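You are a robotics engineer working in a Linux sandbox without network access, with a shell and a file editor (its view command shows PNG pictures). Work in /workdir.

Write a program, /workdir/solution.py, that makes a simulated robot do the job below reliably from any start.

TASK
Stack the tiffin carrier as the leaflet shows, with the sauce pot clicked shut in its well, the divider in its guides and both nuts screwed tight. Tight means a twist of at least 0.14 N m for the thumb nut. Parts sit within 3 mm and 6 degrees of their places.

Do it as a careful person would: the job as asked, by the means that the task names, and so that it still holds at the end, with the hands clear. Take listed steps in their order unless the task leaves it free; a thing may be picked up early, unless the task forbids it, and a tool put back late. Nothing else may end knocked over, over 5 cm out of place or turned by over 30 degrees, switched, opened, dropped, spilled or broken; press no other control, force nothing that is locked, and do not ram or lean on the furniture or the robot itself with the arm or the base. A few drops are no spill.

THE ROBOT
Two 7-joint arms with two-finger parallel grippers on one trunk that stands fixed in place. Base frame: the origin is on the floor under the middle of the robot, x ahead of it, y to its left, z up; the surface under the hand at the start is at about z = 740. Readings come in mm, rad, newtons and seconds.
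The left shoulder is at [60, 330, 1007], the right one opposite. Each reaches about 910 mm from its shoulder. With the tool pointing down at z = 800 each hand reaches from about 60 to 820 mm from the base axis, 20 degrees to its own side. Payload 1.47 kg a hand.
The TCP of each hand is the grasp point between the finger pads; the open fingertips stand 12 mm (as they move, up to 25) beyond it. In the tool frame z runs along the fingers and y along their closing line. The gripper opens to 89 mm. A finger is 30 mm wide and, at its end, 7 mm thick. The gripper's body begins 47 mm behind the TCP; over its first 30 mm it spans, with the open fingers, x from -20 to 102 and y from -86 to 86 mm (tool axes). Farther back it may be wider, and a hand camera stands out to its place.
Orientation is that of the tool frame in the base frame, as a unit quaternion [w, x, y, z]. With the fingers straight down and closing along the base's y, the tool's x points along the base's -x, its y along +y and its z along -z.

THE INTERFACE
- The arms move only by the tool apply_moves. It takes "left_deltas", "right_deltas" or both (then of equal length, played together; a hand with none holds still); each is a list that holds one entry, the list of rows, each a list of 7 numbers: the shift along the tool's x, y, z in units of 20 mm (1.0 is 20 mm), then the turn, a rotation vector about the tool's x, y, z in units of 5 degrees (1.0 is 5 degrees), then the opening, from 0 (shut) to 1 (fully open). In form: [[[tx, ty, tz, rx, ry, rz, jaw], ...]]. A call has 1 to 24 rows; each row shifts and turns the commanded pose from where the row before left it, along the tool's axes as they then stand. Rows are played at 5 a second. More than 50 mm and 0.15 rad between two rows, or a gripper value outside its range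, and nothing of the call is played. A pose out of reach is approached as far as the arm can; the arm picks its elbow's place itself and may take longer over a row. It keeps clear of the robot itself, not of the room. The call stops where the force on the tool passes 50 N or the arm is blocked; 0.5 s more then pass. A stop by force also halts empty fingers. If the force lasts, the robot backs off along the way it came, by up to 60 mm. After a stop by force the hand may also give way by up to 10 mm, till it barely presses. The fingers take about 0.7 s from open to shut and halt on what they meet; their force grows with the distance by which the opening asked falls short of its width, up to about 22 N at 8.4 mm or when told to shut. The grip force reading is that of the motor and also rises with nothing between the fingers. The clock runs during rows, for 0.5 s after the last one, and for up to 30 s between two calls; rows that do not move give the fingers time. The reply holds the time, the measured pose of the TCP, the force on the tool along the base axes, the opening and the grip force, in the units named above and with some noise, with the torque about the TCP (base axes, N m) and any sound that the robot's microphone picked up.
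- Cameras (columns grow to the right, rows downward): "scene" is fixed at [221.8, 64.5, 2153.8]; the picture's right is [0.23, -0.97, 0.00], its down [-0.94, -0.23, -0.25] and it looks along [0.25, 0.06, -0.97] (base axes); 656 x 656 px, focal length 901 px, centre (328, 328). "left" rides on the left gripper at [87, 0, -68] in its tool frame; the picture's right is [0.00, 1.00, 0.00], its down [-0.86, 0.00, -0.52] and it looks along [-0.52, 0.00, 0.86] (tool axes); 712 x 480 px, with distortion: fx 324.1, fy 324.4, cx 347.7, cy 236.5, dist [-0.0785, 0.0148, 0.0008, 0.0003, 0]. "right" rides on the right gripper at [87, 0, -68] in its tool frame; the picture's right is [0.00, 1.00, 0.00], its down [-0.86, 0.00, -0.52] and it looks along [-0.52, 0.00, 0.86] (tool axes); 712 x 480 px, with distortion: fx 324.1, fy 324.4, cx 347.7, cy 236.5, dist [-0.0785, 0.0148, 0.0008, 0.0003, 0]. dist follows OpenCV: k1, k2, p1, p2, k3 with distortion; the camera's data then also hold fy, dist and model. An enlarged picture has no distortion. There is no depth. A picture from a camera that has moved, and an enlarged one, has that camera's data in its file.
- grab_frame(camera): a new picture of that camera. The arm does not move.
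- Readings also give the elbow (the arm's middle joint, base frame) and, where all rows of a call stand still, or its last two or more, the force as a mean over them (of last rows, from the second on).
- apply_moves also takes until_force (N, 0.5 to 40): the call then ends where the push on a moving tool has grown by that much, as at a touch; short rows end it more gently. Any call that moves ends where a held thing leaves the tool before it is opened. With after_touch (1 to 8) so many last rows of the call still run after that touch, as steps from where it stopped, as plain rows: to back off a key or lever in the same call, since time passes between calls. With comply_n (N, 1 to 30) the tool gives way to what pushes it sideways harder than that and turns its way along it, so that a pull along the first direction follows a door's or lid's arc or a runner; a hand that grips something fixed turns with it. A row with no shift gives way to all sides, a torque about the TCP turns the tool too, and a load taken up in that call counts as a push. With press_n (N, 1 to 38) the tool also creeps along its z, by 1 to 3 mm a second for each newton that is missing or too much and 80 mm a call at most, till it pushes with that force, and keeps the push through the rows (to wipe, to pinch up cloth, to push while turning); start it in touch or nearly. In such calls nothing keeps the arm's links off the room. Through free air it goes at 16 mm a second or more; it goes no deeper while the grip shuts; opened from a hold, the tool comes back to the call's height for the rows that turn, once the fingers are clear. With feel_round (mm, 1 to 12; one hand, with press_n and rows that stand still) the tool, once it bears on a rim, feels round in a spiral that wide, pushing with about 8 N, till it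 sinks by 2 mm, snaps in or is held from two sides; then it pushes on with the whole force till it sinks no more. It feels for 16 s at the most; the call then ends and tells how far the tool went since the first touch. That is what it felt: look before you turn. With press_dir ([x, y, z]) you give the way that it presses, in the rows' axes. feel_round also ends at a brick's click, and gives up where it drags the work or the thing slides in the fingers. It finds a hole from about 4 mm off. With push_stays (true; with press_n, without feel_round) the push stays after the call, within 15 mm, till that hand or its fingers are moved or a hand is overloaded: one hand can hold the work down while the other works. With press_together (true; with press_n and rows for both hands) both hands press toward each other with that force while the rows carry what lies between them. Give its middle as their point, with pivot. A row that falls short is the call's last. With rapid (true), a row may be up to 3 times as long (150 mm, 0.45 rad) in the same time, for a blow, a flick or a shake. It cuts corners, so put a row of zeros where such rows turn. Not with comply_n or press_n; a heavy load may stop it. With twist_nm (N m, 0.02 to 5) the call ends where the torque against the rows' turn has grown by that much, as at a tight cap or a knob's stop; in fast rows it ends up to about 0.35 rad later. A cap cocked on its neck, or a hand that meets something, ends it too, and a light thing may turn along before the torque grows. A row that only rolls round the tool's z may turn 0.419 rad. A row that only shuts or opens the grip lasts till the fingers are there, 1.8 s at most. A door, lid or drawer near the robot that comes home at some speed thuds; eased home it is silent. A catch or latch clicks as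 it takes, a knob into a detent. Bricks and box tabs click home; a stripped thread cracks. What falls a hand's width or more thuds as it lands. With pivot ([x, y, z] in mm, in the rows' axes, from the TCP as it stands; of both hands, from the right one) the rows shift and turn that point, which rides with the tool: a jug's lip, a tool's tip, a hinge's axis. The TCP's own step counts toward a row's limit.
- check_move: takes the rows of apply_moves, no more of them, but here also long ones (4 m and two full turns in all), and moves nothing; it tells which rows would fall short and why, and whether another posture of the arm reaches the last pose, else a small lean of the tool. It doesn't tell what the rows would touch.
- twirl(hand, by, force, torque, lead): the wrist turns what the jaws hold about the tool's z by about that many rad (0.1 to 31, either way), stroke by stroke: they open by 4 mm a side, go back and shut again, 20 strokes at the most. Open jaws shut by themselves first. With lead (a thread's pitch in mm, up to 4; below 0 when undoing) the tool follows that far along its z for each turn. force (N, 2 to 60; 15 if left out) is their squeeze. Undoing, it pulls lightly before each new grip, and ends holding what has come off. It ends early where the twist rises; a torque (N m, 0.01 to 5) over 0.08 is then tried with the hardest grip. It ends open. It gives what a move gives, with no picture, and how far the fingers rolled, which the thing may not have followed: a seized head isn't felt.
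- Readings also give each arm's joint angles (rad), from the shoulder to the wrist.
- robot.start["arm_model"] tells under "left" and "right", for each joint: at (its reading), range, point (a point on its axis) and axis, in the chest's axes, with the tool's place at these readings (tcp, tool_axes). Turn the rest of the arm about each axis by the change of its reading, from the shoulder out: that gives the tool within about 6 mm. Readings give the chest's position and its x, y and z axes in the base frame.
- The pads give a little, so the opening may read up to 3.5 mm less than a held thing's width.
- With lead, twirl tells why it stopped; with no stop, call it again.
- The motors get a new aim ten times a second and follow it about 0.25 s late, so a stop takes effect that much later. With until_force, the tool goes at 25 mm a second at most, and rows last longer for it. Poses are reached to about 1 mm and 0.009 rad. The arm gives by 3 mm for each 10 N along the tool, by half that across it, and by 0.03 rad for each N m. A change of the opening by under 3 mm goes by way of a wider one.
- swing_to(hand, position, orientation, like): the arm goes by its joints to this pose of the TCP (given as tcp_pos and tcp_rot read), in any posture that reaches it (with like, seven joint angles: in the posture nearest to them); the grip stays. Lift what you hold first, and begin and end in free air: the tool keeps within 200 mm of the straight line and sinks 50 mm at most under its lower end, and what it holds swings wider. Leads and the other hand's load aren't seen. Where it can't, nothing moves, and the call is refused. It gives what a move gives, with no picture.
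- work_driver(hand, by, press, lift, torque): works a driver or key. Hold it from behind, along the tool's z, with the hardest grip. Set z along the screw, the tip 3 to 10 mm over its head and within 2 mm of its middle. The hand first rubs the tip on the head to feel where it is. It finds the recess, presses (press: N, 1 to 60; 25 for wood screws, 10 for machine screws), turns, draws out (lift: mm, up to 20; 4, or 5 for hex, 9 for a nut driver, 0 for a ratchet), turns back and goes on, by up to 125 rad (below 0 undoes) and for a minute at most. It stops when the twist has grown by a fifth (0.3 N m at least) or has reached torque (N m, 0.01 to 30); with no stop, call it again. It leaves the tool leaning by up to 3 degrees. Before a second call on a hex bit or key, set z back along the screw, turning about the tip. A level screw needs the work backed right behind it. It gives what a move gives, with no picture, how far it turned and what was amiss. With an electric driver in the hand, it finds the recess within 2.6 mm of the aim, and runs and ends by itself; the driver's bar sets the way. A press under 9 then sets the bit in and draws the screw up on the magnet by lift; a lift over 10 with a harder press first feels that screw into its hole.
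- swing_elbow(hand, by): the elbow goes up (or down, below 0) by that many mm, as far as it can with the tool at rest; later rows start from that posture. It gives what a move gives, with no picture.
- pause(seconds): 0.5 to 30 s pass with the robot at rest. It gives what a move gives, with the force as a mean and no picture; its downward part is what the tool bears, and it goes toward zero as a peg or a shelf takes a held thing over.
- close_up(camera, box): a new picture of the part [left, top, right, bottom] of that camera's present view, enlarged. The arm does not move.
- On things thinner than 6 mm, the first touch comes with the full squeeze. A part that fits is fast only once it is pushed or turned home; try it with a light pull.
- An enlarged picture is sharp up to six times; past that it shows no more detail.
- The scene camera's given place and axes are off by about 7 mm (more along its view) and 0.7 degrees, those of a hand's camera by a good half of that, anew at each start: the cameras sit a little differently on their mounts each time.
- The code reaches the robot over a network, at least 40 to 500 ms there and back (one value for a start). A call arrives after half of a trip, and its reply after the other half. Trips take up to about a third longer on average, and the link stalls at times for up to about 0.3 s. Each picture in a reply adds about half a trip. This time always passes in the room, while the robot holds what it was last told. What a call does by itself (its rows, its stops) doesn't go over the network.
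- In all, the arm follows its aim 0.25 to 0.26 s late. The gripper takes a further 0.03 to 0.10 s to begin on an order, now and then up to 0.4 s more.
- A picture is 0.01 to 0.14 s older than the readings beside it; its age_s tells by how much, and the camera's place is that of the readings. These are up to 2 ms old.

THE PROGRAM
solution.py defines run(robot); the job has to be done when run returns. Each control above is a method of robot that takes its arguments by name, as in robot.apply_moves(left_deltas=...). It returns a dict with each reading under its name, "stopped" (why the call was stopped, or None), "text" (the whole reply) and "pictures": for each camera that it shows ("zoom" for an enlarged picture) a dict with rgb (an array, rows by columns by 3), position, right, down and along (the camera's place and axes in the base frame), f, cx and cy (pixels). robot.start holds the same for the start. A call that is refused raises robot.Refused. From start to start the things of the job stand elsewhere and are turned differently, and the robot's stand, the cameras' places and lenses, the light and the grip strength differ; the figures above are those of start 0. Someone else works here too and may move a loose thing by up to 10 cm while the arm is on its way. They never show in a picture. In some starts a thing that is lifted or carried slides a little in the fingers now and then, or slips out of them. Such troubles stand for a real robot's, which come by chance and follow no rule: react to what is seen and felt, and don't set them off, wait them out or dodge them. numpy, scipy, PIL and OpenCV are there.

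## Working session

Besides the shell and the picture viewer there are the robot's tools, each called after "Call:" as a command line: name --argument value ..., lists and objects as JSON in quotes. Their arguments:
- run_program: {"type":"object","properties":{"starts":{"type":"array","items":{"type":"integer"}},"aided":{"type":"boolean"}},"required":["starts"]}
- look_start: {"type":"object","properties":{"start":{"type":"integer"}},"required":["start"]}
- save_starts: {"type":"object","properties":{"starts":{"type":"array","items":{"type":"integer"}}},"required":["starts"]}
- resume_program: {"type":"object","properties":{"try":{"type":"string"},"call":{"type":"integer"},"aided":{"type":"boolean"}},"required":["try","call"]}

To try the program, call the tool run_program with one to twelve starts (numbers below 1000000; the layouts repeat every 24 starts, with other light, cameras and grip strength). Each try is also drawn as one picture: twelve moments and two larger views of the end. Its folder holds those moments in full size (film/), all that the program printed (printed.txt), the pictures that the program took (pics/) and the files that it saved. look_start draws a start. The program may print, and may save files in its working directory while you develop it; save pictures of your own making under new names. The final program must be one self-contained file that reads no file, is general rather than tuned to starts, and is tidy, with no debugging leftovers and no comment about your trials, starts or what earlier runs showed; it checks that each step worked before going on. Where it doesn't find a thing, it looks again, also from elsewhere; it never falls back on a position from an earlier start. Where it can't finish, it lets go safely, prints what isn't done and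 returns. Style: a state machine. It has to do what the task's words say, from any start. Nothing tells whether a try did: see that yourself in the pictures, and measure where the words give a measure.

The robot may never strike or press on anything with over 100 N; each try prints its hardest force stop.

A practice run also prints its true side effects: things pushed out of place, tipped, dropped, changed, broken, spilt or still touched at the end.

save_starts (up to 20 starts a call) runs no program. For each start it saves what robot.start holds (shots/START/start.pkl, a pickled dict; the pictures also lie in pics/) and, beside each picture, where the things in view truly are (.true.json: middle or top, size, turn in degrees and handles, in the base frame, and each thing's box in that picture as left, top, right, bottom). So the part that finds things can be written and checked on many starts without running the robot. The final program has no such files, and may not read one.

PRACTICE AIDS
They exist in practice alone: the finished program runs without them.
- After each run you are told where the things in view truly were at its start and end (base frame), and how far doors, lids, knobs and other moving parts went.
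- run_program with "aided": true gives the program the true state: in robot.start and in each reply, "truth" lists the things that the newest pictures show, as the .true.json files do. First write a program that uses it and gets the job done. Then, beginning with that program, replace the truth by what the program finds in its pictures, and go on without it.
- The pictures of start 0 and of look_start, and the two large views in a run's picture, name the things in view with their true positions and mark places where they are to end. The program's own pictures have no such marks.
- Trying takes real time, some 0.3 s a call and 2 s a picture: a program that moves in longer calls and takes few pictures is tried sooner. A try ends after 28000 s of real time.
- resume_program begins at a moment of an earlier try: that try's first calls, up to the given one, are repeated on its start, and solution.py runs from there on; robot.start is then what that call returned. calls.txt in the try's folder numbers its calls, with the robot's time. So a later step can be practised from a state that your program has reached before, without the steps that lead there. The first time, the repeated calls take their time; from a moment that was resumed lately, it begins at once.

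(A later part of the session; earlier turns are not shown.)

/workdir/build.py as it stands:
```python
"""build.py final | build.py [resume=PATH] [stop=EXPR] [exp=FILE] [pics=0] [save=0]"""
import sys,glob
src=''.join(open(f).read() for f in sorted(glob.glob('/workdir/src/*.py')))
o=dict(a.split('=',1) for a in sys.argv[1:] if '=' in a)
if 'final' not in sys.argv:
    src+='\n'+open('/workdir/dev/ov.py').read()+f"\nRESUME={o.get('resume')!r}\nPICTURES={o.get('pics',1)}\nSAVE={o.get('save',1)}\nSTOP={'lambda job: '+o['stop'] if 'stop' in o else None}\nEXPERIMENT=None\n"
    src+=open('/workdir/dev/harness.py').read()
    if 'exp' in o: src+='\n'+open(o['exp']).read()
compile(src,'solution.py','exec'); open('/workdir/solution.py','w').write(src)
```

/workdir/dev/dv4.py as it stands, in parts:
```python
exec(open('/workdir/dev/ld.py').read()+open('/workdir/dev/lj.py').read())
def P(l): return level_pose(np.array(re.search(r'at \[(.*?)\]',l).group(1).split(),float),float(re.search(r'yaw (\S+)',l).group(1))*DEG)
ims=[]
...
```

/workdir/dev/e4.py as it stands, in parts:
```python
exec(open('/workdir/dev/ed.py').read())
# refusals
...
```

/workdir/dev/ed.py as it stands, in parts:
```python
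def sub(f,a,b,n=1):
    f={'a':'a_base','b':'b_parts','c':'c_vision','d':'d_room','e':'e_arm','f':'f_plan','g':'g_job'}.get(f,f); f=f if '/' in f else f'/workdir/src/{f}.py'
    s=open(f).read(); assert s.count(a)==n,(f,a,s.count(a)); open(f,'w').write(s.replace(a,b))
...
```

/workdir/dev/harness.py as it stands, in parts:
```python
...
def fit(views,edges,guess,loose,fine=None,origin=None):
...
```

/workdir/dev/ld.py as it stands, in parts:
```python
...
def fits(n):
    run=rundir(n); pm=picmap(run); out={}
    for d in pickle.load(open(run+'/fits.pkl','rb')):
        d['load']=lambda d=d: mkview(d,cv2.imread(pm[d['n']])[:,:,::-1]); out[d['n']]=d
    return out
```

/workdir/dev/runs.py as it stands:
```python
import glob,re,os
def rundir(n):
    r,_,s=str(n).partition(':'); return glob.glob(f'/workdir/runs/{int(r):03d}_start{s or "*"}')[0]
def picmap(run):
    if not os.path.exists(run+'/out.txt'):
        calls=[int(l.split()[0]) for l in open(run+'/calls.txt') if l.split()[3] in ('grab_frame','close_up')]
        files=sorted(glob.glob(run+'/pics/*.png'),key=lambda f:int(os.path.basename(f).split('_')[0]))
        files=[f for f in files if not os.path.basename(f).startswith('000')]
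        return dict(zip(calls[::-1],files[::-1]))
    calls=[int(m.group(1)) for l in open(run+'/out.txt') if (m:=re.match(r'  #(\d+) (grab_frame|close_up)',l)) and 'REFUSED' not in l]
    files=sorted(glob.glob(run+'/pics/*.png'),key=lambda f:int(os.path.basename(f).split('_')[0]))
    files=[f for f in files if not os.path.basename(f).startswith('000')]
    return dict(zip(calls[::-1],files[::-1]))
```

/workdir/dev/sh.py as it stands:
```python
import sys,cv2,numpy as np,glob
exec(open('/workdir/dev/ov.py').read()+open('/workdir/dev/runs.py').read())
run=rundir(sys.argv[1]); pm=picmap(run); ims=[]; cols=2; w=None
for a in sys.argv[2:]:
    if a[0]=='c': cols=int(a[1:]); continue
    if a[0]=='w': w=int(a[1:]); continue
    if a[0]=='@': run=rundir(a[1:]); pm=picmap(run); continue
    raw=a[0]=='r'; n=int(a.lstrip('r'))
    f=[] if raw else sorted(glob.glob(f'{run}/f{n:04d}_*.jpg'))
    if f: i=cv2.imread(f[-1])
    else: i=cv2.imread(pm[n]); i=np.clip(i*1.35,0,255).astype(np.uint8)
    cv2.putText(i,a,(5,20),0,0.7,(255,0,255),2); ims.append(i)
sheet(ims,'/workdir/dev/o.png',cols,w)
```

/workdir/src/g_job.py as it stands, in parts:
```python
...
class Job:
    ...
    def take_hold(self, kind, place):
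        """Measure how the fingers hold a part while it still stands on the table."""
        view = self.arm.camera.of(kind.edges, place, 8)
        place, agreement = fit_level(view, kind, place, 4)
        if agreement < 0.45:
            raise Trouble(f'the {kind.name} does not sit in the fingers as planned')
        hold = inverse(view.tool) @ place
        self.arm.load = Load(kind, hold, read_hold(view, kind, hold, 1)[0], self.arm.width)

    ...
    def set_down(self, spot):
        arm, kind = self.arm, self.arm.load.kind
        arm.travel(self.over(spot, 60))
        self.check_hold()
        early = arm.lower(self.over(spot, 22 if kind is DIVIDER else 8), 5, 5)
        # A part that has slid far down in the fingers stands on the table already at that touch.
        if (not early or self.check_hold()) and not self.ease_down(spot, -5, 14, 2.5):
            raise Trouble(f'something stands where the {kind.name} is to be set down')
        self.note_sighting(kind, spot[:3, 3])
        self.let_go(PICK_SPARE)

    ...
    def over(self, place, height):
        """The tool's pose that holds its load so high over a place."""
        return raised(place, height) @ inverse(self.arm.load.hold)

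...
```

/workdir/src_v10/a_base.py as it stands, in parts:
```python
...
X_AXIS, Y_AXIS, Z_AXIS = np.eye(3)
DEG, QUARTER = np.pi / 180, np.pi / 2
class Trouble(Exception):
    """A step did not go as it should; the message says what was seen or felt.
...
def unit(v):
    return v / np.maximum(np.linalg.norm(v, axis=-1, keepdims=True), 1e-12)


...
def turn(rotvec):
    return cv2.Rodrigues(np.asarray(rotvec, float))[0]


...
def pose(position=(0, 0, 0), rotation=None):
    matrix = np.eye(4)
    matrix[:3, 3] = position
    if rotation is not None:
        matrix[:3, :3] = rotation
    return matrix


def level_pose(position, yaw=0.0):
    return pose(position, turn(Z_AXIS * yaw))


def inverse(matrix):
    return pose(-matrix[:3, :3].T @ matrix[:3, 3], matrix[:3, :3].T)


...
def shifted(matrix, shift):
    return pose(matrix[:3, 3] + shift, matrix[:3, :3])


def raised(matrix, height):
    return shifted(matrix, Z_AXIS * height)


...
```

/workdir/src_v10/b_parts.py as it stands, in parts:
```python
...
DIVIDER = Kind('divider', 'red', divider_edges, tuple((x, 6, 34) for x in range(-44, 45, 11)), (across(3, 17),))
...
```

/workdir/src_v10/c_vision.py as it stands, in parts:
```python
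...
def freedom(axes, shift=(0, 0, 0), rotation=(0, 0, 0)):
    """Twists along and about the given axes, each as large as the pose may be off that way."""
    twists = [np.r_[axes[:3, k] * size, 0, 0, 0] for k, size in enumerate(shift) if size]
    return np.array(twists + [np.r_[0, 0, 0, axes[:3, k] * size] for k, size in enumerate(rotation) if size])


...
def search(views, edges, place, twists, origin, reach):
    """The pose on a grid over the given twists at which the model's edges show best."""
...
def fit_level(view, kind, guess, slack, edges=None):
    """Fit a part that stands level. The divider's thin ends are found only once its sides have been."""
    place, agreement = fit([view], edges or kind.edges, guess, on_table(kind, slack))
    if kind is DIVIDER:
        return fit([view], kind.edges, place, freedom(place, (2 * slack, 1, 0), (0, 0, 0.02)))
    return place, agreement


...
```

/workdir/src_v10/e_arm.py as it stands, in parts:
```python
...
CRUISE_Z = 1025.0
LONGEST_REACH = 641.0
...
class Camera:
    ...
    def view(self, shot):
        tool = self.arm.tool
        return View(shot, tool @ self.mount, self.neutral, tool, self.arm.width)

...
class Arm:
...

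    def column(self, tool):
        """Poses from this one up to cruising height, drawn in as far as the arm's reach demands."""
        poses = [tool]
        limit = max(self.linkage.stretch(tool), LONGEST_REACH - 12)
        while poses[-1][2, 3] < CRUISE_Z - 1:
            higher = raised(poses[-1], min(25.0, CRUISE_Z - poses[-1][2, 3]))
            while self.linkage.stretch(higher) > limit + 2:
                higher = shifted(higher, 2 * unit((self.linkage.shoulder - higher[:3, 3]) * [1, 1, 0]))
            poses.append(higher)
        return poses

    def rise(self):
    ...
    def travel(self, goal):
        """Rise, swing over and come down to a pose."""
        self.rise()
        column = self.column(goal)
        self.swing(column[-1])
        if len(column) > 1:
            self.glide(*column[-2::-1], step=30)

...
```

```bash
cd /workdir; for s in 123 141 164; do grep "close tin" runs/034_start$s/out.txt | head -3; done; python3 dev/sh.py 034:129 141 146 r146 w700 >/dev/null; grep -h -A3 "close_up" runs/030_start*/out.txt | grep -B1 "read_hold divider" | grep fit_level | cut -c1-150
```

```text
EXP 0 close tin [-0.16 -0.31] 0.21 0.87 hold y [-0.11  0.5 ] dir -1.0
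EXP 1 close tin [-0.07  0.47] 0.16 0.89 hold y [-0.11  0.5 ] dir -1.0
EXP 2 close tin [-0.25 -0.62] -0.14 0.86 hold y [-0.11  0.5 ] dir -1.0
EXP 0 close tin [0.3  0.41] 0.12 0.86 hold y [0.47 0.12] dir 1.0
EXP 1 close tin [ 0.18 -0.2 ] 0.19 0.88 hold y [0.47 0.12] dir 1.0
EXP 2 close tin [0.3  0.11] -0.17 0.87 hold y [0.47 0.12] dir 1.0
EXP 0 close tin [0.1 0.1] 0.18 0.88 hold y [0.3  0.71] dir -0.98
EXP 1 close tin [-0.1   0.52] 0.02 0.87 hold y [0.3  0.71] dir -0.98
EXP 2 close tin [-0.06  0.14] -0.34 0.87 hold y [0.3  0.71] dir -0.98
 FIT fit_level divider_edges #338 at [743.02 186.05 744.  ] yaw 104.6 tilt 0.0 moved [0. 0. 0.] [ 0.  0. -0.] agree 0.83
 FIT fit_level divider_edges #301 at [791.01 132.6  744.04] yaw 60.7 tilt 6.0 moved [ 0.02 -0.01  0.  ] [-0.    0.    0.04] agree 0.94
 FIT fit_level divider_edges #358 at [725.71 251.91 744.  ] yaw 81.2 tilt 0.0 moved [ 0.07 -0.01  0.  ] [ 0.   0.  -0.1] agree 0.60
 FIT fit_level divider_edges #349 at [760.76 205.81 744.  ] yaw 79.0 tilt 2.0 moved [-0. -0. -0.] [ 0.  0. -0.] agree 0.67
 FIT fit_level divider_edges #305 at [797.31 127.4  744.13] yaw 73.5 tilt 12.0 moved [-0.01  0.   -0.  ] [-0.   -0.   -0.01] agree 0.67
 FIT fit_level divider_edges #305 at [784.3  159.58 744.  ] yaw 103.4 tilt 0.0 moved [ 0. -0.  0.] [ 0.  0. -0.] agree 0.73
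 FIT fit_level divider_edges #305 at [772.68  65.46 744.  ] yaw 96.1 tilt 2.0 moved [-0.  0. -0.] [-0. -0.  0.] agree 0.60
 FIT fit_level divider_edges #297 at [756.11 248.8  744.  ] yaw 66.4 tilt 0.0 moved [-0.92 -2.12  0.  ] [ 0.    0.   -0.03] agree 0.86
 FIT fit_level divider_edges #322 at [746.85 110.62 743.98] yaw 63.9 tilt 2.0 moved [-0.63  0.3  -0.02] [ 0.    0.   -0.82] agree 0.66
 FIT fit_level divider_edges #301 at [728.34 234.28 744.  ] yaw 71.0 tilt 0.0 moved [ 0.1  -0.04  0.  ] [0.   0.   0.14] agree 0.67
 FIT fit_level divider_edges #328 at [713.51  97.3  744.  ] yaw 89.3 tilt 0.0 moved [ 0.08 -0.    0.  ] [ 0.    0.   -0.09] agree 0.95
 FIT fit_level divider_edges #341 at [759.73 140.2  744.  ] yaw 114.6 tilt 0.0 moved [ 0. -0.  0.] [ 0.  0. -0.] agree 0.84
```

View /workdir/dev/o.png

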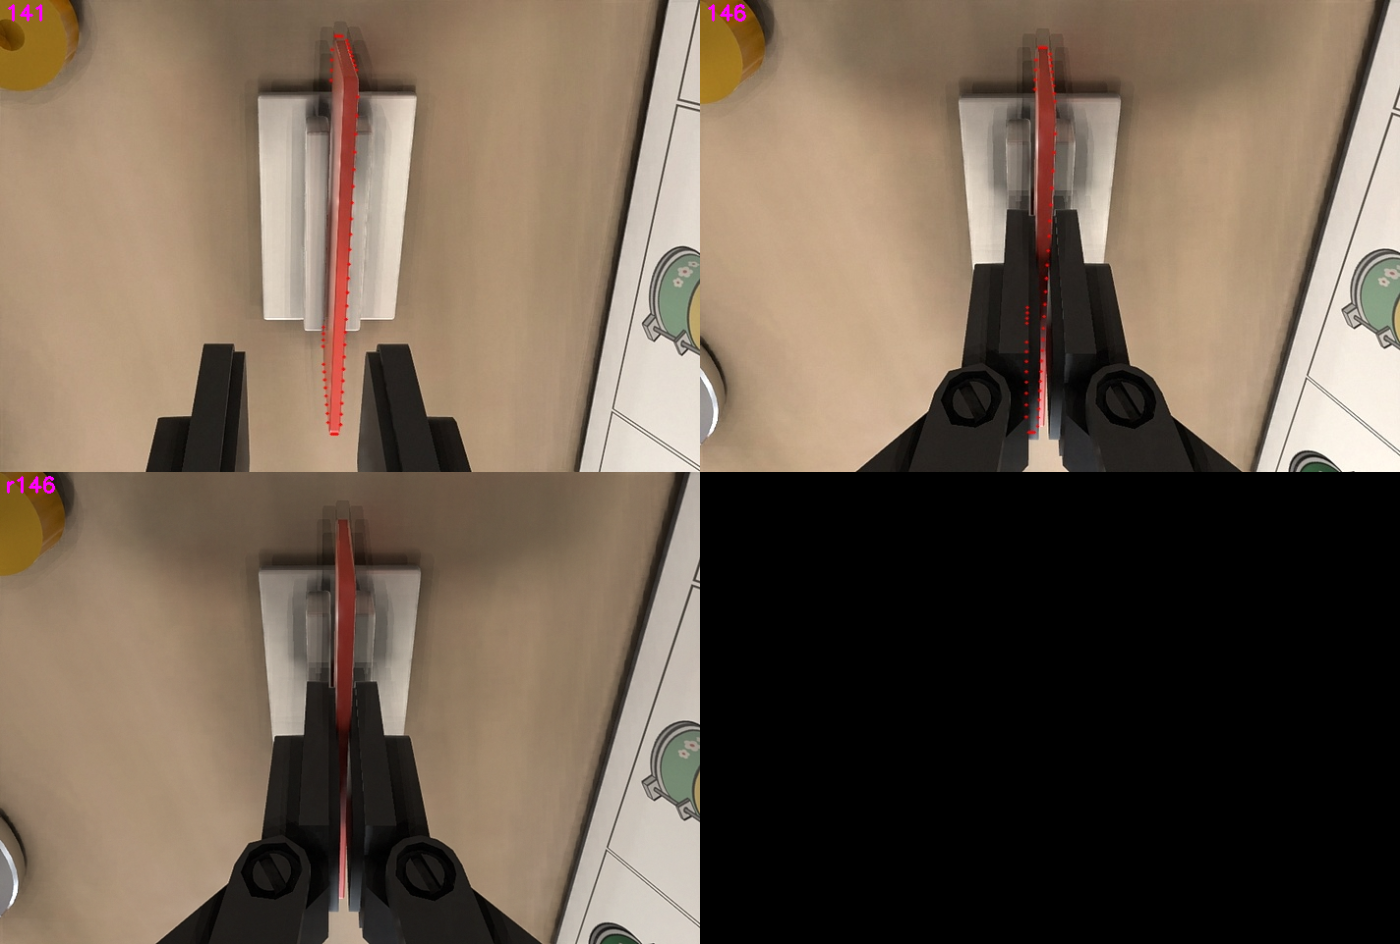

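```bash
cd /workdir; cat src/a_base.py; sed -n '/^def fit(/,$p' src/c_vision.py | head -210; grep -n -i "divider" src/b_parts.py src/c_vision.py src/d_room.py
```

```text
"""Stack the tiffin carrier in the leaflet's order and screw its two nuts tight.

Lengths are in mm and angles in rad. A pose is a 4 x 4 matrix. A part's own frame has its origin
in the middle of its underside, z up, and x along its ears or its length.
"""
import contextlib
import itertools
from dataclasses import dataclass
from enum import Enum, auto

import cv2
import numpy as np
from scipy import ndimage
from scipy.spatial.transform import Rotation

TABLE_Z = 740.0
WORK_X = (240.0, 1000.0)
WORK_Y = (-380.0, 620.0)
X_AXIS, Y_AXIS, Z_AXIS = np.eye(3)
DEG, QUARTER = np.pi / 180, np.pi / 2


class Trouble(Exception):
    """A step did not go as it should; the message says what was seen or felt.

    `remedy` is the state to go on with, where the usual recovery would not help.
    """

    def __init__(self, message, remedy=None):
        super().__init__(message)
        self.remedy = remedy


class NoWay(Trouble):
    """An arm has found no way to a pose."""


# ------------------------------------------------------------------------------------ geometry

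def unit(v):
    return v / np.maximum(np.linalg.norm(v, axis=-1, keepdims=True), 1e-12)


def wrap(angle, period=2 * np.pi):
    return (angle + period / 2) % period - period / 2


def turn(rotvec):
    return cv2.Rodrigues(np.asarray(rotvec, float))[0]


def rotvec_of(rotation):
    return Rotation.from_matrix(rotation[:3, :3]).as_rotvec()


def pose(position=(0, 0, 0), rotation=None):
    matrix = np.eye(4)
    matrix[:3, 3] = position
    if rotation is not None:
        matrix[:3, :3] = rotation
    return matrix


def level_pose(position, yaw=0.0):
    return pose(position, turn(Z_AXIS * yaw))


def inverse(matrix):
    return pose(-matrix[:3, :3].T @ matrix[:3, 3], matrix[:3, :3].T)


def moved(matrix, points):
    return np.asarray(points) @ matrix[:3, :3].T + matrix[:3, 3]


def shifted(matrix, shift):
    return pose(matrix[:3, 3] + shift, matrix[:3, :3])


def raised(matrix, height):
    return shifted(matrix, Z_AXIS * height)


def yaw_of(matrix):
    return np.arctan2(matrix[1, 0], matrix[0, 0])


def tilt_of(matrix):
    return np.arccos(np.clip(matrix[2, 2], -1, 1))


def between(start, end, share):
    rotation = start[:3, :3] @ turn(share * rotvec_of(inverse(start) @ end))
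    return pose(start[:3, 3] + share * (end[:3, 3] - start[:3, 3]), rotation)


def alike(one, other, distance, angle):
    step = inverse(one) @ other
    return np.linalg.norm(step[:3, 3]) < distance and np.linalg.norm(rotvec_of(step)) < angle


def ring(radius, z, count=24, first=0.0, last=2 * np.pi):
    angles = first + (np.arange(count) + 0.5) / count * (last - first)
    return np.stack([radius * np.cos(angles), radius * np.sin(angles), np.full(count, float(z))], 1)


def tool_down(heading, lean=0.0, towards=0.0):
    """Fingers down, camera side at `heading`, the tips leaning out by `lean` at azimuth `towards`."""
    axis = np.array([np.sin(towards), -np.cos(towards), 0.0])
    return turn(axis * lean) @ turn(Z_AXIS * heading) @ np.diag([1.0, -1.0, -1.0])


def tip_reach(opening):
    """How far the fingertips stand beyond the TCP; they swing on 55 mm links."""
    return np.sqrt(55.0 ** 2 - (opening / 2 - 8.6) ** 2) - 29.7

def fit(views, edges, guess, loose, fine=None, origin=None):
    """Fit a model to the views: a search over the twists `loose`, then least squares over `fine`.

    Returns the pose and the share of the model's visible edges that the pictures bear out.
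    """
    origin = guess[:3, 3] if origin is None else origin
    fine = loose if fine is None else fine
    reach = np.linalg.norm(loose[:, :3], axis=1).max()
    place = search(views, edges, guess, loose, origin, reach)
    place = search(views, edges, place, 0.3 * loose, origin, 0.3 * reach)
    total, agree = np.zeros(len(fine)), []
    for reach in (1.2, 0.8, 0.6, 0.4, 0.4):
        rows, wanted, agree = [np.eye(len(fine))], [-total], []
        for trace in (Trace(view, edges, place, 2 * reach) for view in views):
            if len(trace.points):
                offsets, weights = edge_rows(trace, reach)
                rows.append(trace.gain(fine, origin) * weights[:, None])
                wanted.append(offsets * weights)
                agree += list((weights > 0) & (np.abs(offsets) < np.maximum(1.2, 0.35 * trace.per_mm)))
        step = np.linalg.lstsq(np.vstack(rows), np.concatenate(wanted), rcond=None)[0]
        total += step
        place = twisted(place, step @ fine, origin)
    return place, np.sum(agree) / max(len(agree), 30)


def on_table(kind, slack=6.0):
    """The ways in which a rough pose of a part that stands level may be off."""
    return freedom(np.eye(3), (slack, slack, 0), (0, 0, 0 if kind.round else slack / kind.radius))


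def fit_level(view, kind, guess, slack, edges=None):
    """Fit a part that stands level. The divider's thin ends are found only once its sides have been."""
    place, agreement = fit([view], edges or kind.edges, guess, on_table(kind, slack))
    if kind is DIVIDER:
        return fit([view], kind.edges, place, freedom(place, (2 * slack, 1, 0), (0, 0, 0.02)))
    return place, agreement


def fit_tipped(view, kind):
    """Fits of a part that has tipped over to the patches of its colour in the view."""
    loose = freedom(np.eye(3), (4, 4, 0), (0, 0, 0.27 if kind.round else 0.08))
    for middle, yaw, *_ in Plan(view, TABLE_Z + 12, 0.5).blobs(kind.colour):
        for tipped, extra in itertools.product(TIPPED[kind], range(0, 360, 30 if kind.round else 180)):
            yield fit([view], kind.edges, tipped.at(middle, yaw + extra * DEG), loose, origin=middle)


def fit_roughly(view, kind, guess, slack):
    """Fit a part that stands level to a view whose camera may be off along its own axis too."""
    place = fit([view], kind.edges, guess, on_table(kind, slack))[0]
    return fit([view], kind.edges, place, freedom(view.camera, (slack / 3, slack / 3, 1.2 * slack)),
               freedom(np.eye(3), (slack, slack, slack), np.array([0.002, 0.002, 0.01]) * slack))


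def adjust_camera(views, edges, places):
    """One adjustment of a camera's mount, and of the pose of the part that it saw.

    `places` are the part's poses as fitted in each view alone. Returns the common pose and the
    share of the edges that agree with it; the views take over the new mount.
    """
    mount = inverse(views[0].tool) @ views[0].camera
    place = level_pose([*np.mean([p[:2, 3] for p in places], 0), TABLE_Z], yaw_of(places[0]))
    of_part = freedom(np.eye(3), (20, 20, 0.3), (0, 0, 0.1))
    traces = [Trace(view, edges, alone, 1.2) for view, alone in zip(views, places)]
    sightings = []
    for trace, alone in zip(traces, places):
        offsets, weights = edge_rows(trace, 0.5)
        sightings.append((moved(inverse(alone), trace.points), trace.pixels + offsets[:, None] * trace.normals,
                          0.15 * weights))
    total = np.zeros(10)
    for _ in range(4):
        rows, wanted, agree = [np.eye(10)], [-total], []
        for view, trace, (points, seen, weights) in zip(views, traces, sightings):
            trace.points = moved(place, points)
            trace.pixels = view.project(trace.points)
            offsets = ((seen - trace.pixels) * trace.normals).sum(1)
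            of_camera = freedom(view.camera, (5, 5, 5), (0.01, 0.01, 0.01))
            gains = [trace.gain(of_part, place[:3, 3]), -trace.gain(of_camera, view.eye)]
            rows.append(np.hstack(gains) * weights[:, None])
            wanted.append(offsets * weights)
            agree += list(np.abs(offsets) < 0.5 * trace.per_mm)
        step = np.linalg.lstsq(np.vstack(rows), np.concatenate(wanted), rcond=None)[0]
        total += step
        place = twisted(place, step[:4] @ of_part, place[:3, 3])
        mount = mount @ pose(5 * step[4:7], turn(0.01 * step[7:]))
        for view in views:
            view.camera = view.tool @ mount
    return place, np.mean(agree)


def calibrate(views, tin):
    """Correct the views' camera from how they show a tin; returns the share of edges that agree."""
    for slack in (15, 4, 2, 1):
        places = [fit_roughly(view, PINK_TIN, tin, slack)[0] for view in views]
        tin, agreement = adjust_camera(views, tin_edges, places)
    return agreement


def clarity(view, edges, place):
    """How strongly the model's edges show at this pose."""
    trace = Trace(view, edges, place, 1.0)
    near = np.abs(trace.offsets) <= 0.35 * trace.per_mm[:, None]
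    return np.log1p(trace.strength * near).max(1).sum() / max(len(near), 30)


def slides(kind, tool, hold, size):
    """The twists by which a part may slide along the pads, out of them, and tip between them.

    A tin turns as its curved wall slides along.
    """
    twists = freedom(tool, (size, 0, size), (0, 0.02 * size, 0))
    if kind in TINS:
        twists[0, 3:] = tool[:3, 2] * size / hold[1, 3]
    return twists


def read_hold(view, kind, guess, slack):
    """A held part's pose in the tool's frame as the picture has it, and how well the edges agree."""
    fine = np.vstack([slides(kind, view.tool, guess, 2), freedom(view.tool, (0.7, 0.3, 0), (0.01, 0, 0.01))])
    pads = moved(view.tool, [0, 0, tip_reach(kind.grips[0].width) - 7])
    place, agreement = fit([view], kind.edges, view.tool @ guess, slides(kind, view.tool, guess, slack), fine, pads)
    return inverse(view.tool) @ place, agreement


def follow_hold(view, kind, before):
    """A held part's pose in the tool's frame, and how well the edges agree; `before` unless it has plainly slid.

    Things behind the part may pass for its edges, so the wide search is made only where the narrow one leaves doubt.
    """
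    readings = [read_hold(view, kind, before, 4)]
    if readings[0][1] < 0.8 or not alike(readings[0][0], before, 2, 3 * DEG):
        readings.append(read_hold(view, kind, before, 10))
    then, *now = (clarity(view, kind.edges, view.tool @ hold) for hold in (before, *(hold for hold, _ in readings)))
    (seen, agreement), best = max(zip(readings, now), key=lambda entry: entry[0][1] * entry[1])
    return seen if agreement > 0.6 and best > then + 0.25 else before, agreement
src/b_parts.py:152:def divider_edges(eye):
src/b_parts.py:240:DIVIDER = Kind('divider', 'red', divider_edges, tuple((x, 6, 34) for x in range(-44, 45, 11)), (across(3, 17),))
src/b_parts.py:315:    Step(DIVIDER, YELLOW_TIN, PLATE_TOP + TIN_PITCH + TIN_FLOOR, 29, yaw=QUARTER, leeway=12.0),
src/c_vision.py:221:    HANDLE: (35, (50, 80), (10, 38), 0.55), DIVIDER: (18, (75, 150), (1.5, 55), 0.3),
src/c_vision.py:230:    for middle, yaw, length, width, area in Plan(view, floor + z).blobs(kind.colour, 15 if kind is DIVIDER else 0):
src/c_vision.py:231:        place = level_pose([*middle[:2], floor + (HOLDER_FLOOR if kind is DIVIDER else 0)], yaw)
src/c_vision.py:384:    """Fit a part that stands level. The divider's thin ends are found only once its sides have been."""
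src/c_vision.py:386:    if kind is DIVIDER:
src/d_room.py:88:        margin = 24.0 if kind is DIVIDER else 9.0
```

```bash
cd /workdir; cp -r src src_v11; cat dev/ed.py; cat dev/lj.py | head -50; sed -n 1,30p src/b_parts.py; sed -n 148,160p src/b_parts.py; grep -n "def freedom" -A8 src/c_vision.py
```

```text
def sub(f,a,b,n=1):
    f={'a':'a_base','b':'b_parts','c':'c_vision','d':'d_room','e':'e_arm','f':'f_plan','g':'g_job'}.get(f,f); f=f if '/' in f else f'/workdir/src/{f}.py'
    s=open(f).read(); assert s.count(a)==n,(f,a,s.count(a)); open(f,'w').write(s.replace(a,b))
def between_marks(f,a,b,new):
    f={'a':'a_base','b':'b_parts','c':'c_vision','d':'d_room','e':'e_arm','f':'f_plan','g':'g_job'}.get(f,f); f=f if '/' in f else f'/workdir/src/{f}.py'
    s=open(f).read(); assert s.count(a)==1,(a,s.count(a)); i=s.index(a); j=s.index(b,i+1) if b else len(s); open(f,'w').write(s[:i]+new+s[j:])
# exec after ld.py: loadjob(path)
class _L(pickle.Unpickler):
    def persistent_load(s,p): return None if p[0]=='robot' else State[p[1]] if p[0]=='state' else STEPS[p[1]] if p[0]=='step' else globals()[p[1]]
def loadjob(path): return _L(open(path,'rb')).load()
def truth(n):
    d=json.load(open(glob.glob(f'/workdir/shots/{n}/pics/*scene.true.json')[0])); out={}
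    for f in glob.glob(f'/workdir/shots/{n}/pics/*.true.json'):
        for t in json.load(open(f))['things']: out[(t['name'],tuple(t['centre']))]=t
    return list(out.values())
import json

# --------------------------------------------------------------------------------------- parts

POST_X, POST_RADIUS, POST_TOP = 69.0, 3.0, 184.0
PLATE_TOP = 8.0
TIN_HEIGHT, TIN_INSIDE, TIN_OUTSIDE, EAR_TOP = 45.0, 54.0, 56.3, 40.0
TIN_PITCH, TIN_FLOOR = 41.0, 4.0
HOLE_RADIUS = 4.25
BAR_TOP = 3.5
BOSS_RADIUS, THREAD_RUN = 6.5, 6.7


@dataclass
class Edge:
    """Points on a visible edge, its direction, the way off the part, and the part's colour there."""
    points: np.ndarray
    along: np.ndarray
    outward: np.ndarray
    colour: str


def arc(radius, z, colour, count=40, span=(0.0, 2 * np.pi), x=0.0, hollow=False):
    points = ring(radius, z, count, *span)
    outward = unit(points * [1, 1, 0])
    return Edge(points + X_AXIS * x, np.cross(Z_AXIS, outward), -outward if hollow else outward, colour)


def segment(start, end, outward, colour, count=8):
    start, end = np.array(start, float), np.array(end, float)
    points = start + (np.arange(count)[:, None] + 0.5) / count * (end - start)
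            edges.append(brow(eye, np.array([side * 28.5, 0, 39]), 4, Y_AXIS, 4.5, X_AXIS * side, 'wood'))
    return edges


def divider_edges(eye):
    """The outline of a plate; its lower edge, which stands in a slot, is left out."""
    edges = []
    for side in (-1, 1):
        if side * eye[1] < 1.5:
            edges.append(segment([-47, side * 1.5, 34], [47, side * 1.5, 34], Y_AXIS * side, 'red', 24))
        else:
            edges += [segment([end * 37, side * 1.5, 0], [end * 47, side * 1.5, 0], -Z_AXIS, 'red', 4)
                      for end in (-1, 1)]
323:def freedom(axes, shift=(0, 0, 0), rotation=(0, 0, 0)):
324-    """Twists along and about the given axes, each as large as the pose may be off that way."""
325-    twists = [np.r_[axes[:3, k] * size, 0, 0, 0] for k, size in enumerate(shift) if size]
326-    return np.array(twists + [np.r_[0, 0, 0, axes[:3, k] * size] for k, size in enumerate(rotation) if size])
327-
328-
329-def twisted(place, twist, origin):
330-    spin = turn(twist[3:])
331-    return pose(origin + twist[:3] + spin @ (place[:3, 3] - origin), spin @ place[:3, :3])
```

```bash
cd /workdir; cat dev/ld.py | head -70; sed -n 160,170p src/b_parts.py
```

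```text
import pickle,time,sys,glob
exec(''.join(open(f).read() for f in sorted(glob.glob('/workdir/src/*.py')))+open('/workdir/dev/ov.py').read()+open('/workdir/dev/runs.py').read())
np.set_printoptions(precision=2,suppress=True,linewidth=180)
def mkview(d,rgb=None):
    shot=dict(d['shot']); 
    if rgb is not None: shot['rgb']=rgb
    v=View(shot,d['camera'],d['neutral']); v.tool=d['tool']; v.shot=shot; v.n=d['n']
    v.screens=d.get('screens',())
    if 'mask' in d: v.mask=np.unpackbits(d['mask'])[:v.mask.size].reshape(v.mask.shape)
    return v
def fits(n):
    run=rundir(n); pm=picmap(run); out={}
    for d in pickle.load(open(run+'/fits.pkl','rb')):
        d['load']=lambda d=d: mkview(d,cv2.imread(pm[d['n']])[:,:,::-1]); out[d['n']]=d
    return out
                      for end in (-1, 1)]
        if side * eye[0] < 49:
            edges.append(segment([side * 49, -1, 33.5], [side * 49, 1, 33.5], X_AXIS * side, 'red', 4))
        else:
            edges.append(segment([side * 49, -1, 0.5], [side * 49, 1, 0.5], X_AXIS * side, 'red', 4))
        for face in (-1, 1):
            end_seen, face_seen = side * eye[0] > 49, face * eye[1] > 1.5
            if end_seen != face_seen:
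                edges.append(segment([side * 49, face * 1.5, 3], [side * 49, face * 1.5, 31],
                                     Y_AXIS * face if end_seen else X_AXIS * side, 'red'))
    return edges
```

```bash
cd /workdir; cat > /tmp/e1.py <<'EOF'
exec(open('/workdir/dev/ed.py').read())
sub('c','''def follow_hold(view, kind, before):''','''def between_pads(hold):
    """The pose in the tool's frame, nearest to `hold`, at which a plate lies flat between the pads."""
    along, side = unit(hold[:3, 0] * [1, 0, 1]), np.sign(hold[1, 1]) * Y_AXIS
    return pose(hold[:3, 3] * [1, 0, 1], np.column_stack([along, side, np.cross(along, side)]))


def first_hold(view, kind, place):
    """The pose in the tool's frame of a part just gripped at `place`, and how well the edges agree.

    The fingers' edges pass for those of the divider, so the picture has no say in how that is turned.
    """
    if kind is not DIVIDER:
        place, agreement = fit_level(view, kind, place, 4)
        return inverse(view.tool) @ place, agreement
    place = view.tool @ between_pads(inverse(view.tool) @ place)
    place, agreement = fit([view], kind.edges, place, freedom(place, (2, 0.5, 0)))
    return between_pads(inverse(view.tool) @ place), agreement


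def follow_hold(view, kind, before):''')
sub('g','''        place, agreement = fit_level(view, kind, place, 4)
        if agreement < 0.45:
            raise Trouble(f'the {kind.name} does not sit in the fingers as planned')
        hold = inverse(view.tool) @ place
''','''        hold, agreement = first_hold(view, kind, place)
        if agreement < 0.45:
            raise Trouble(f'the {kind.name} does not sit in the fingers as planned')
''')
sub('e','''    def column(self, tool):
        """Poses from this one up to cruising height, drawn in as far as the arm's reach demands."""
        poses = [tool]
        limit = max(self.linkage.stretch(tool), LONGEST_REACH - 12)
        while poses[-1][2, 3] < CRUISE_Z - 1:
            higher = raised(poses[-1], min(25.0, CRUISE_Z - poses[-1][2, 3]))
            while self.linkage.stretch(higher) > limit + 2:
                higher = shifted(higher, 2 * unit((self.linkage.shoulder - higher[:3, 3]) * [1, 1, 0]))
            poses.append(higher)
        return poses
''','''    def drawn_in(self, tool, stretch):
        """This pose, drawn level toward the shoulder till the arm need not stretch farther than that."""
        while self.linkage.stretch(tool) > stretch:
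            tool = shifted(tool, 2 * unit((self.linkage.shoulder - tool[:3, 3]) * [1, 1, 0]))
        return tool

    def column(self, tool):
        """Poses from this one up to cruising height, drawn in as far as the arm's reach demands."""
        poses = [tool]
        stretch = max(self.linkage.stretch(tool), LONGEST_REACH - 12) + 2
        while poses[-1][2, 3] < CRUISE_Z - 1:
            poses.append(self.drawn_in(raised(poses[-1], min(25.0, CRUISE_Z - poses[-1][2, 3])), stretch))
        return poses
''')
sub('g','''        arm.travel(self.over(spot, 60))
''','''        arm.travel(arm.drawn_in(self.over(spot, 60), LONGEST_REACH - 6))
''')
EOF
python3 /tmp/e1.py; grep -n "def build\|MARK\|wrap_\|fit_level\|take_hold" build.py dev/harness.py 2>/dev/null | head -20; ls dev | tr '\n' ' '
```

```text
dev/harness.py:83:def _wrap_state(name):
dev/harness.py:96:for _n in [n for n in vars(Job) if n.startswith('state_')]: _wrap_state(_n)
both.sh cal0.pkl col.py dls.py dv1.py dv2.py dv3.py dv4.py e1.py e2.py e3.py e4.py e5.py e6.py ed.py fake.py final_v10.py h1.py h2.py harness.py holds.py ld.py lib0.py lid1.py lid2.py lid3.py lid4.py lid5.py lid6.py lj.py log.sh m2.py m3.py m4.py m5.py m6.py m7.py m8.py mc.py mc2.py meas.py mv.py o.png o2.png ov.py reach.py runs.py sh.py t1.py t10.py t11.py t12.py t13.py t14.py t15.py t16.py t17.py t18.py t19.py t2.py t20.py t21.py t22.py t23.py t24.py t25.py t26.py t27.py t28.py t29.py t3.py t30.py t31.py t32.py t33.py t34.py t35.py t36.py t37.pkl t37.py t38.py t39.py t4.py t40.py t41.py t42.py t43.pkl t43.py t44.py t45.py t46.py t5.py t6.py t7.py t8.py t9.py tcal.py tcal2.py tdet.py tik.py touch.py tw.py v1.py v2.py v3.py v4.py wides.py x1.py x10.py x11.py x12.py x2.py x3.py x4.py x5.py x5b.py x6.py x7.py x8.py x9.py 
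```

```bash
cd /workdir; cat > dev/dv5.py <<'EOF'
exec(open('/workdir/dev/ld.py').read()+open('/workdir/dev/lj.py').read())
import re
tiles=[]
for d in sorted(glob.glob('/workdir/runs/03[04]_start*')):
    L=open(d+'/out.txt').read().splitlines(); tag=d.split('/')[-1].replace('_start',':')
    F=fits(tag)
    for i,l in enumerate(L):
        if 'read_hold divider' in l:
            n=int(re.search(r'#(\d+)',l)[1])
            P=lambda l:(np.array(re.search(r'at \[(.*?)\]',l)[1].split(),float),float(re.search(r'yaw (\S+)',l)[1]),float(re.search(r'tilt (\S+)',l)[1]),float(l.split()[-1]))
            prev=[x for x in L[:i] if 'fit_level divider' in x and f'#{n} ' not in x][-1]
            p,y,_,_=P(prev); q,yq,t,ag0=P(L[i-1])
            v=F[n]['load'](); place=level_pose(p,y*DEG)
            c=[place@pose((0,0,6))@pose(rotation=turn(X_AXIS*s*t*DEG))@pose((0,0,-6)) for s in (1,-1)]
            place=max(c,key=lambda x:abs((inverse(v.tool)@x)[1,1]))
            h0=inverse(v.tool)@place
            h,ag=first_hold(v,DIVIDER,place)
            dd=inverse(h0)@h; old=inverse(place)@level_pose(q,yq*DEG)
            alt=[(inverse(h0)@first_hold(v,DIVIDER,place@pose((s,0,0)))[0])[0,3] for s in (-1.5,1.5)]
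            print(tag,n,'skew',t,'h0 y',round(h0[1,3],1),'new d',dd[:3,3],round(ag,2),np.round(alt,1),'old d',old[:2,3],round(yq-y,1),ag0)
EOF
python3 dev/dv5.py
```

```text
030:123 338 skew 0.0 h0 y -0.1 new d [ 0.52  0.15 -0.  ] 0.8 [0.5 0.5] old d [0.52 0.45] 0.3 0.83
030:125 301 skew 6.0 h0 y 0.2 new d [0.08 0.19 0.  ] 0.94 [0.1 0.1] old d [0.08 0.02] 0.1 0.94
030:127 358 skew 0.0 h0 y -0.0 new d [-0.31  0.01  0.  ] 0.53 [-0.3 -0.3] old d [-0.31  0.39] 0.0 0.6
030:129 349 skew 2.0 h0 y 0.3 new d [-2.15  0.3  -0.  ] 0.7 [-2.1 -0.5] old d [-2.15  1.35] -1.5 0.67
030:132 305 skew 12.0 h0 y 0.6 new d [-0.9   0.63 -0.  ] 0.7 [-0.9 -0.9] old d [-0.87  0.25] 0.3 0.67
030:135 305 skew 0.0 h0 y -0.2 new d [-0.2  0.2 -0. ] 0.73 [-0.2 -0.2] old d [-0.22  0.17] 0.2 0.73
030:136 305 skew 2.0 h0 y 0.5 new d [ 0.64 -0.48  0.  ] 0.53 [0.6 0.6] old d [ 0.65 -0.23] 0.6 0.6
030:139 297 skew 0.0 h0 y -0.1 new d [ 1.58 -0.06  0.  ] 0.87 [-1.   1.6] old d [-0.96 -0.62] 0.3 0.86
030:141 322 skew 2.0 h0 y -0.8 new d [-0.52 -0.82  0.  ] 0.67 [-0.5 -0.5] old d [-0.5   0.49] -1.8 0.66
030:142 301 skew 0.0 h0 y 0.4 new d [-0.2   0.41 -0.  ] 0.9 [-0.2 -0.2] old d [-0.2   0.01] 0.9 0.67
030:144 328 skew 0.0 h0 y -0.4 new d [-0.17  0.4   0.  ] 0.9 [-0.2 -0.2] old d [-0.17  1.09] 0.4 0.95
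030:146 341 skew 0.0 h0 y -0.9 new d [ 0.47  0.86 -0.  ] 0.6 [0.5 0.5] old d [0.46 1.15] 0.4 0.84
034:123 130 skew 0.0 h0 y 0.3 new d [ 0.29 -0.34 -0.  ] 0.87 [0.3 0.3] old d [ 0.3  -0.14] 0.5 0.86
034:127 128 skew 0.0 h0 y 0.5 new d [-0.65  0.47  0.  ] 0.94 [-0.7 -0.7] old d [-0.65  0.72] -0.3 0.94
034:129 146 skew 0.0 h0 y -0.5 new d [-0.87 -0.54  0.  ] 0.63 [-0.9 -0.9] old d [-0.85  0.79] -1.9 0.67
034:141 153 skew 2.0 h0 y 0.2 new d [-0.48  0.21 -0.  ] 0.67 [-0.5 -0.5] old d [-0.48 -0.08] 0.1 0.73
034:164 128 skew 0.0 h0 y 0.1 new d [ 0.18 -0.11 -0.  ] 0.75 [0.2 0.2] old d [0.19 0.4 ] 0.3 0.74
```

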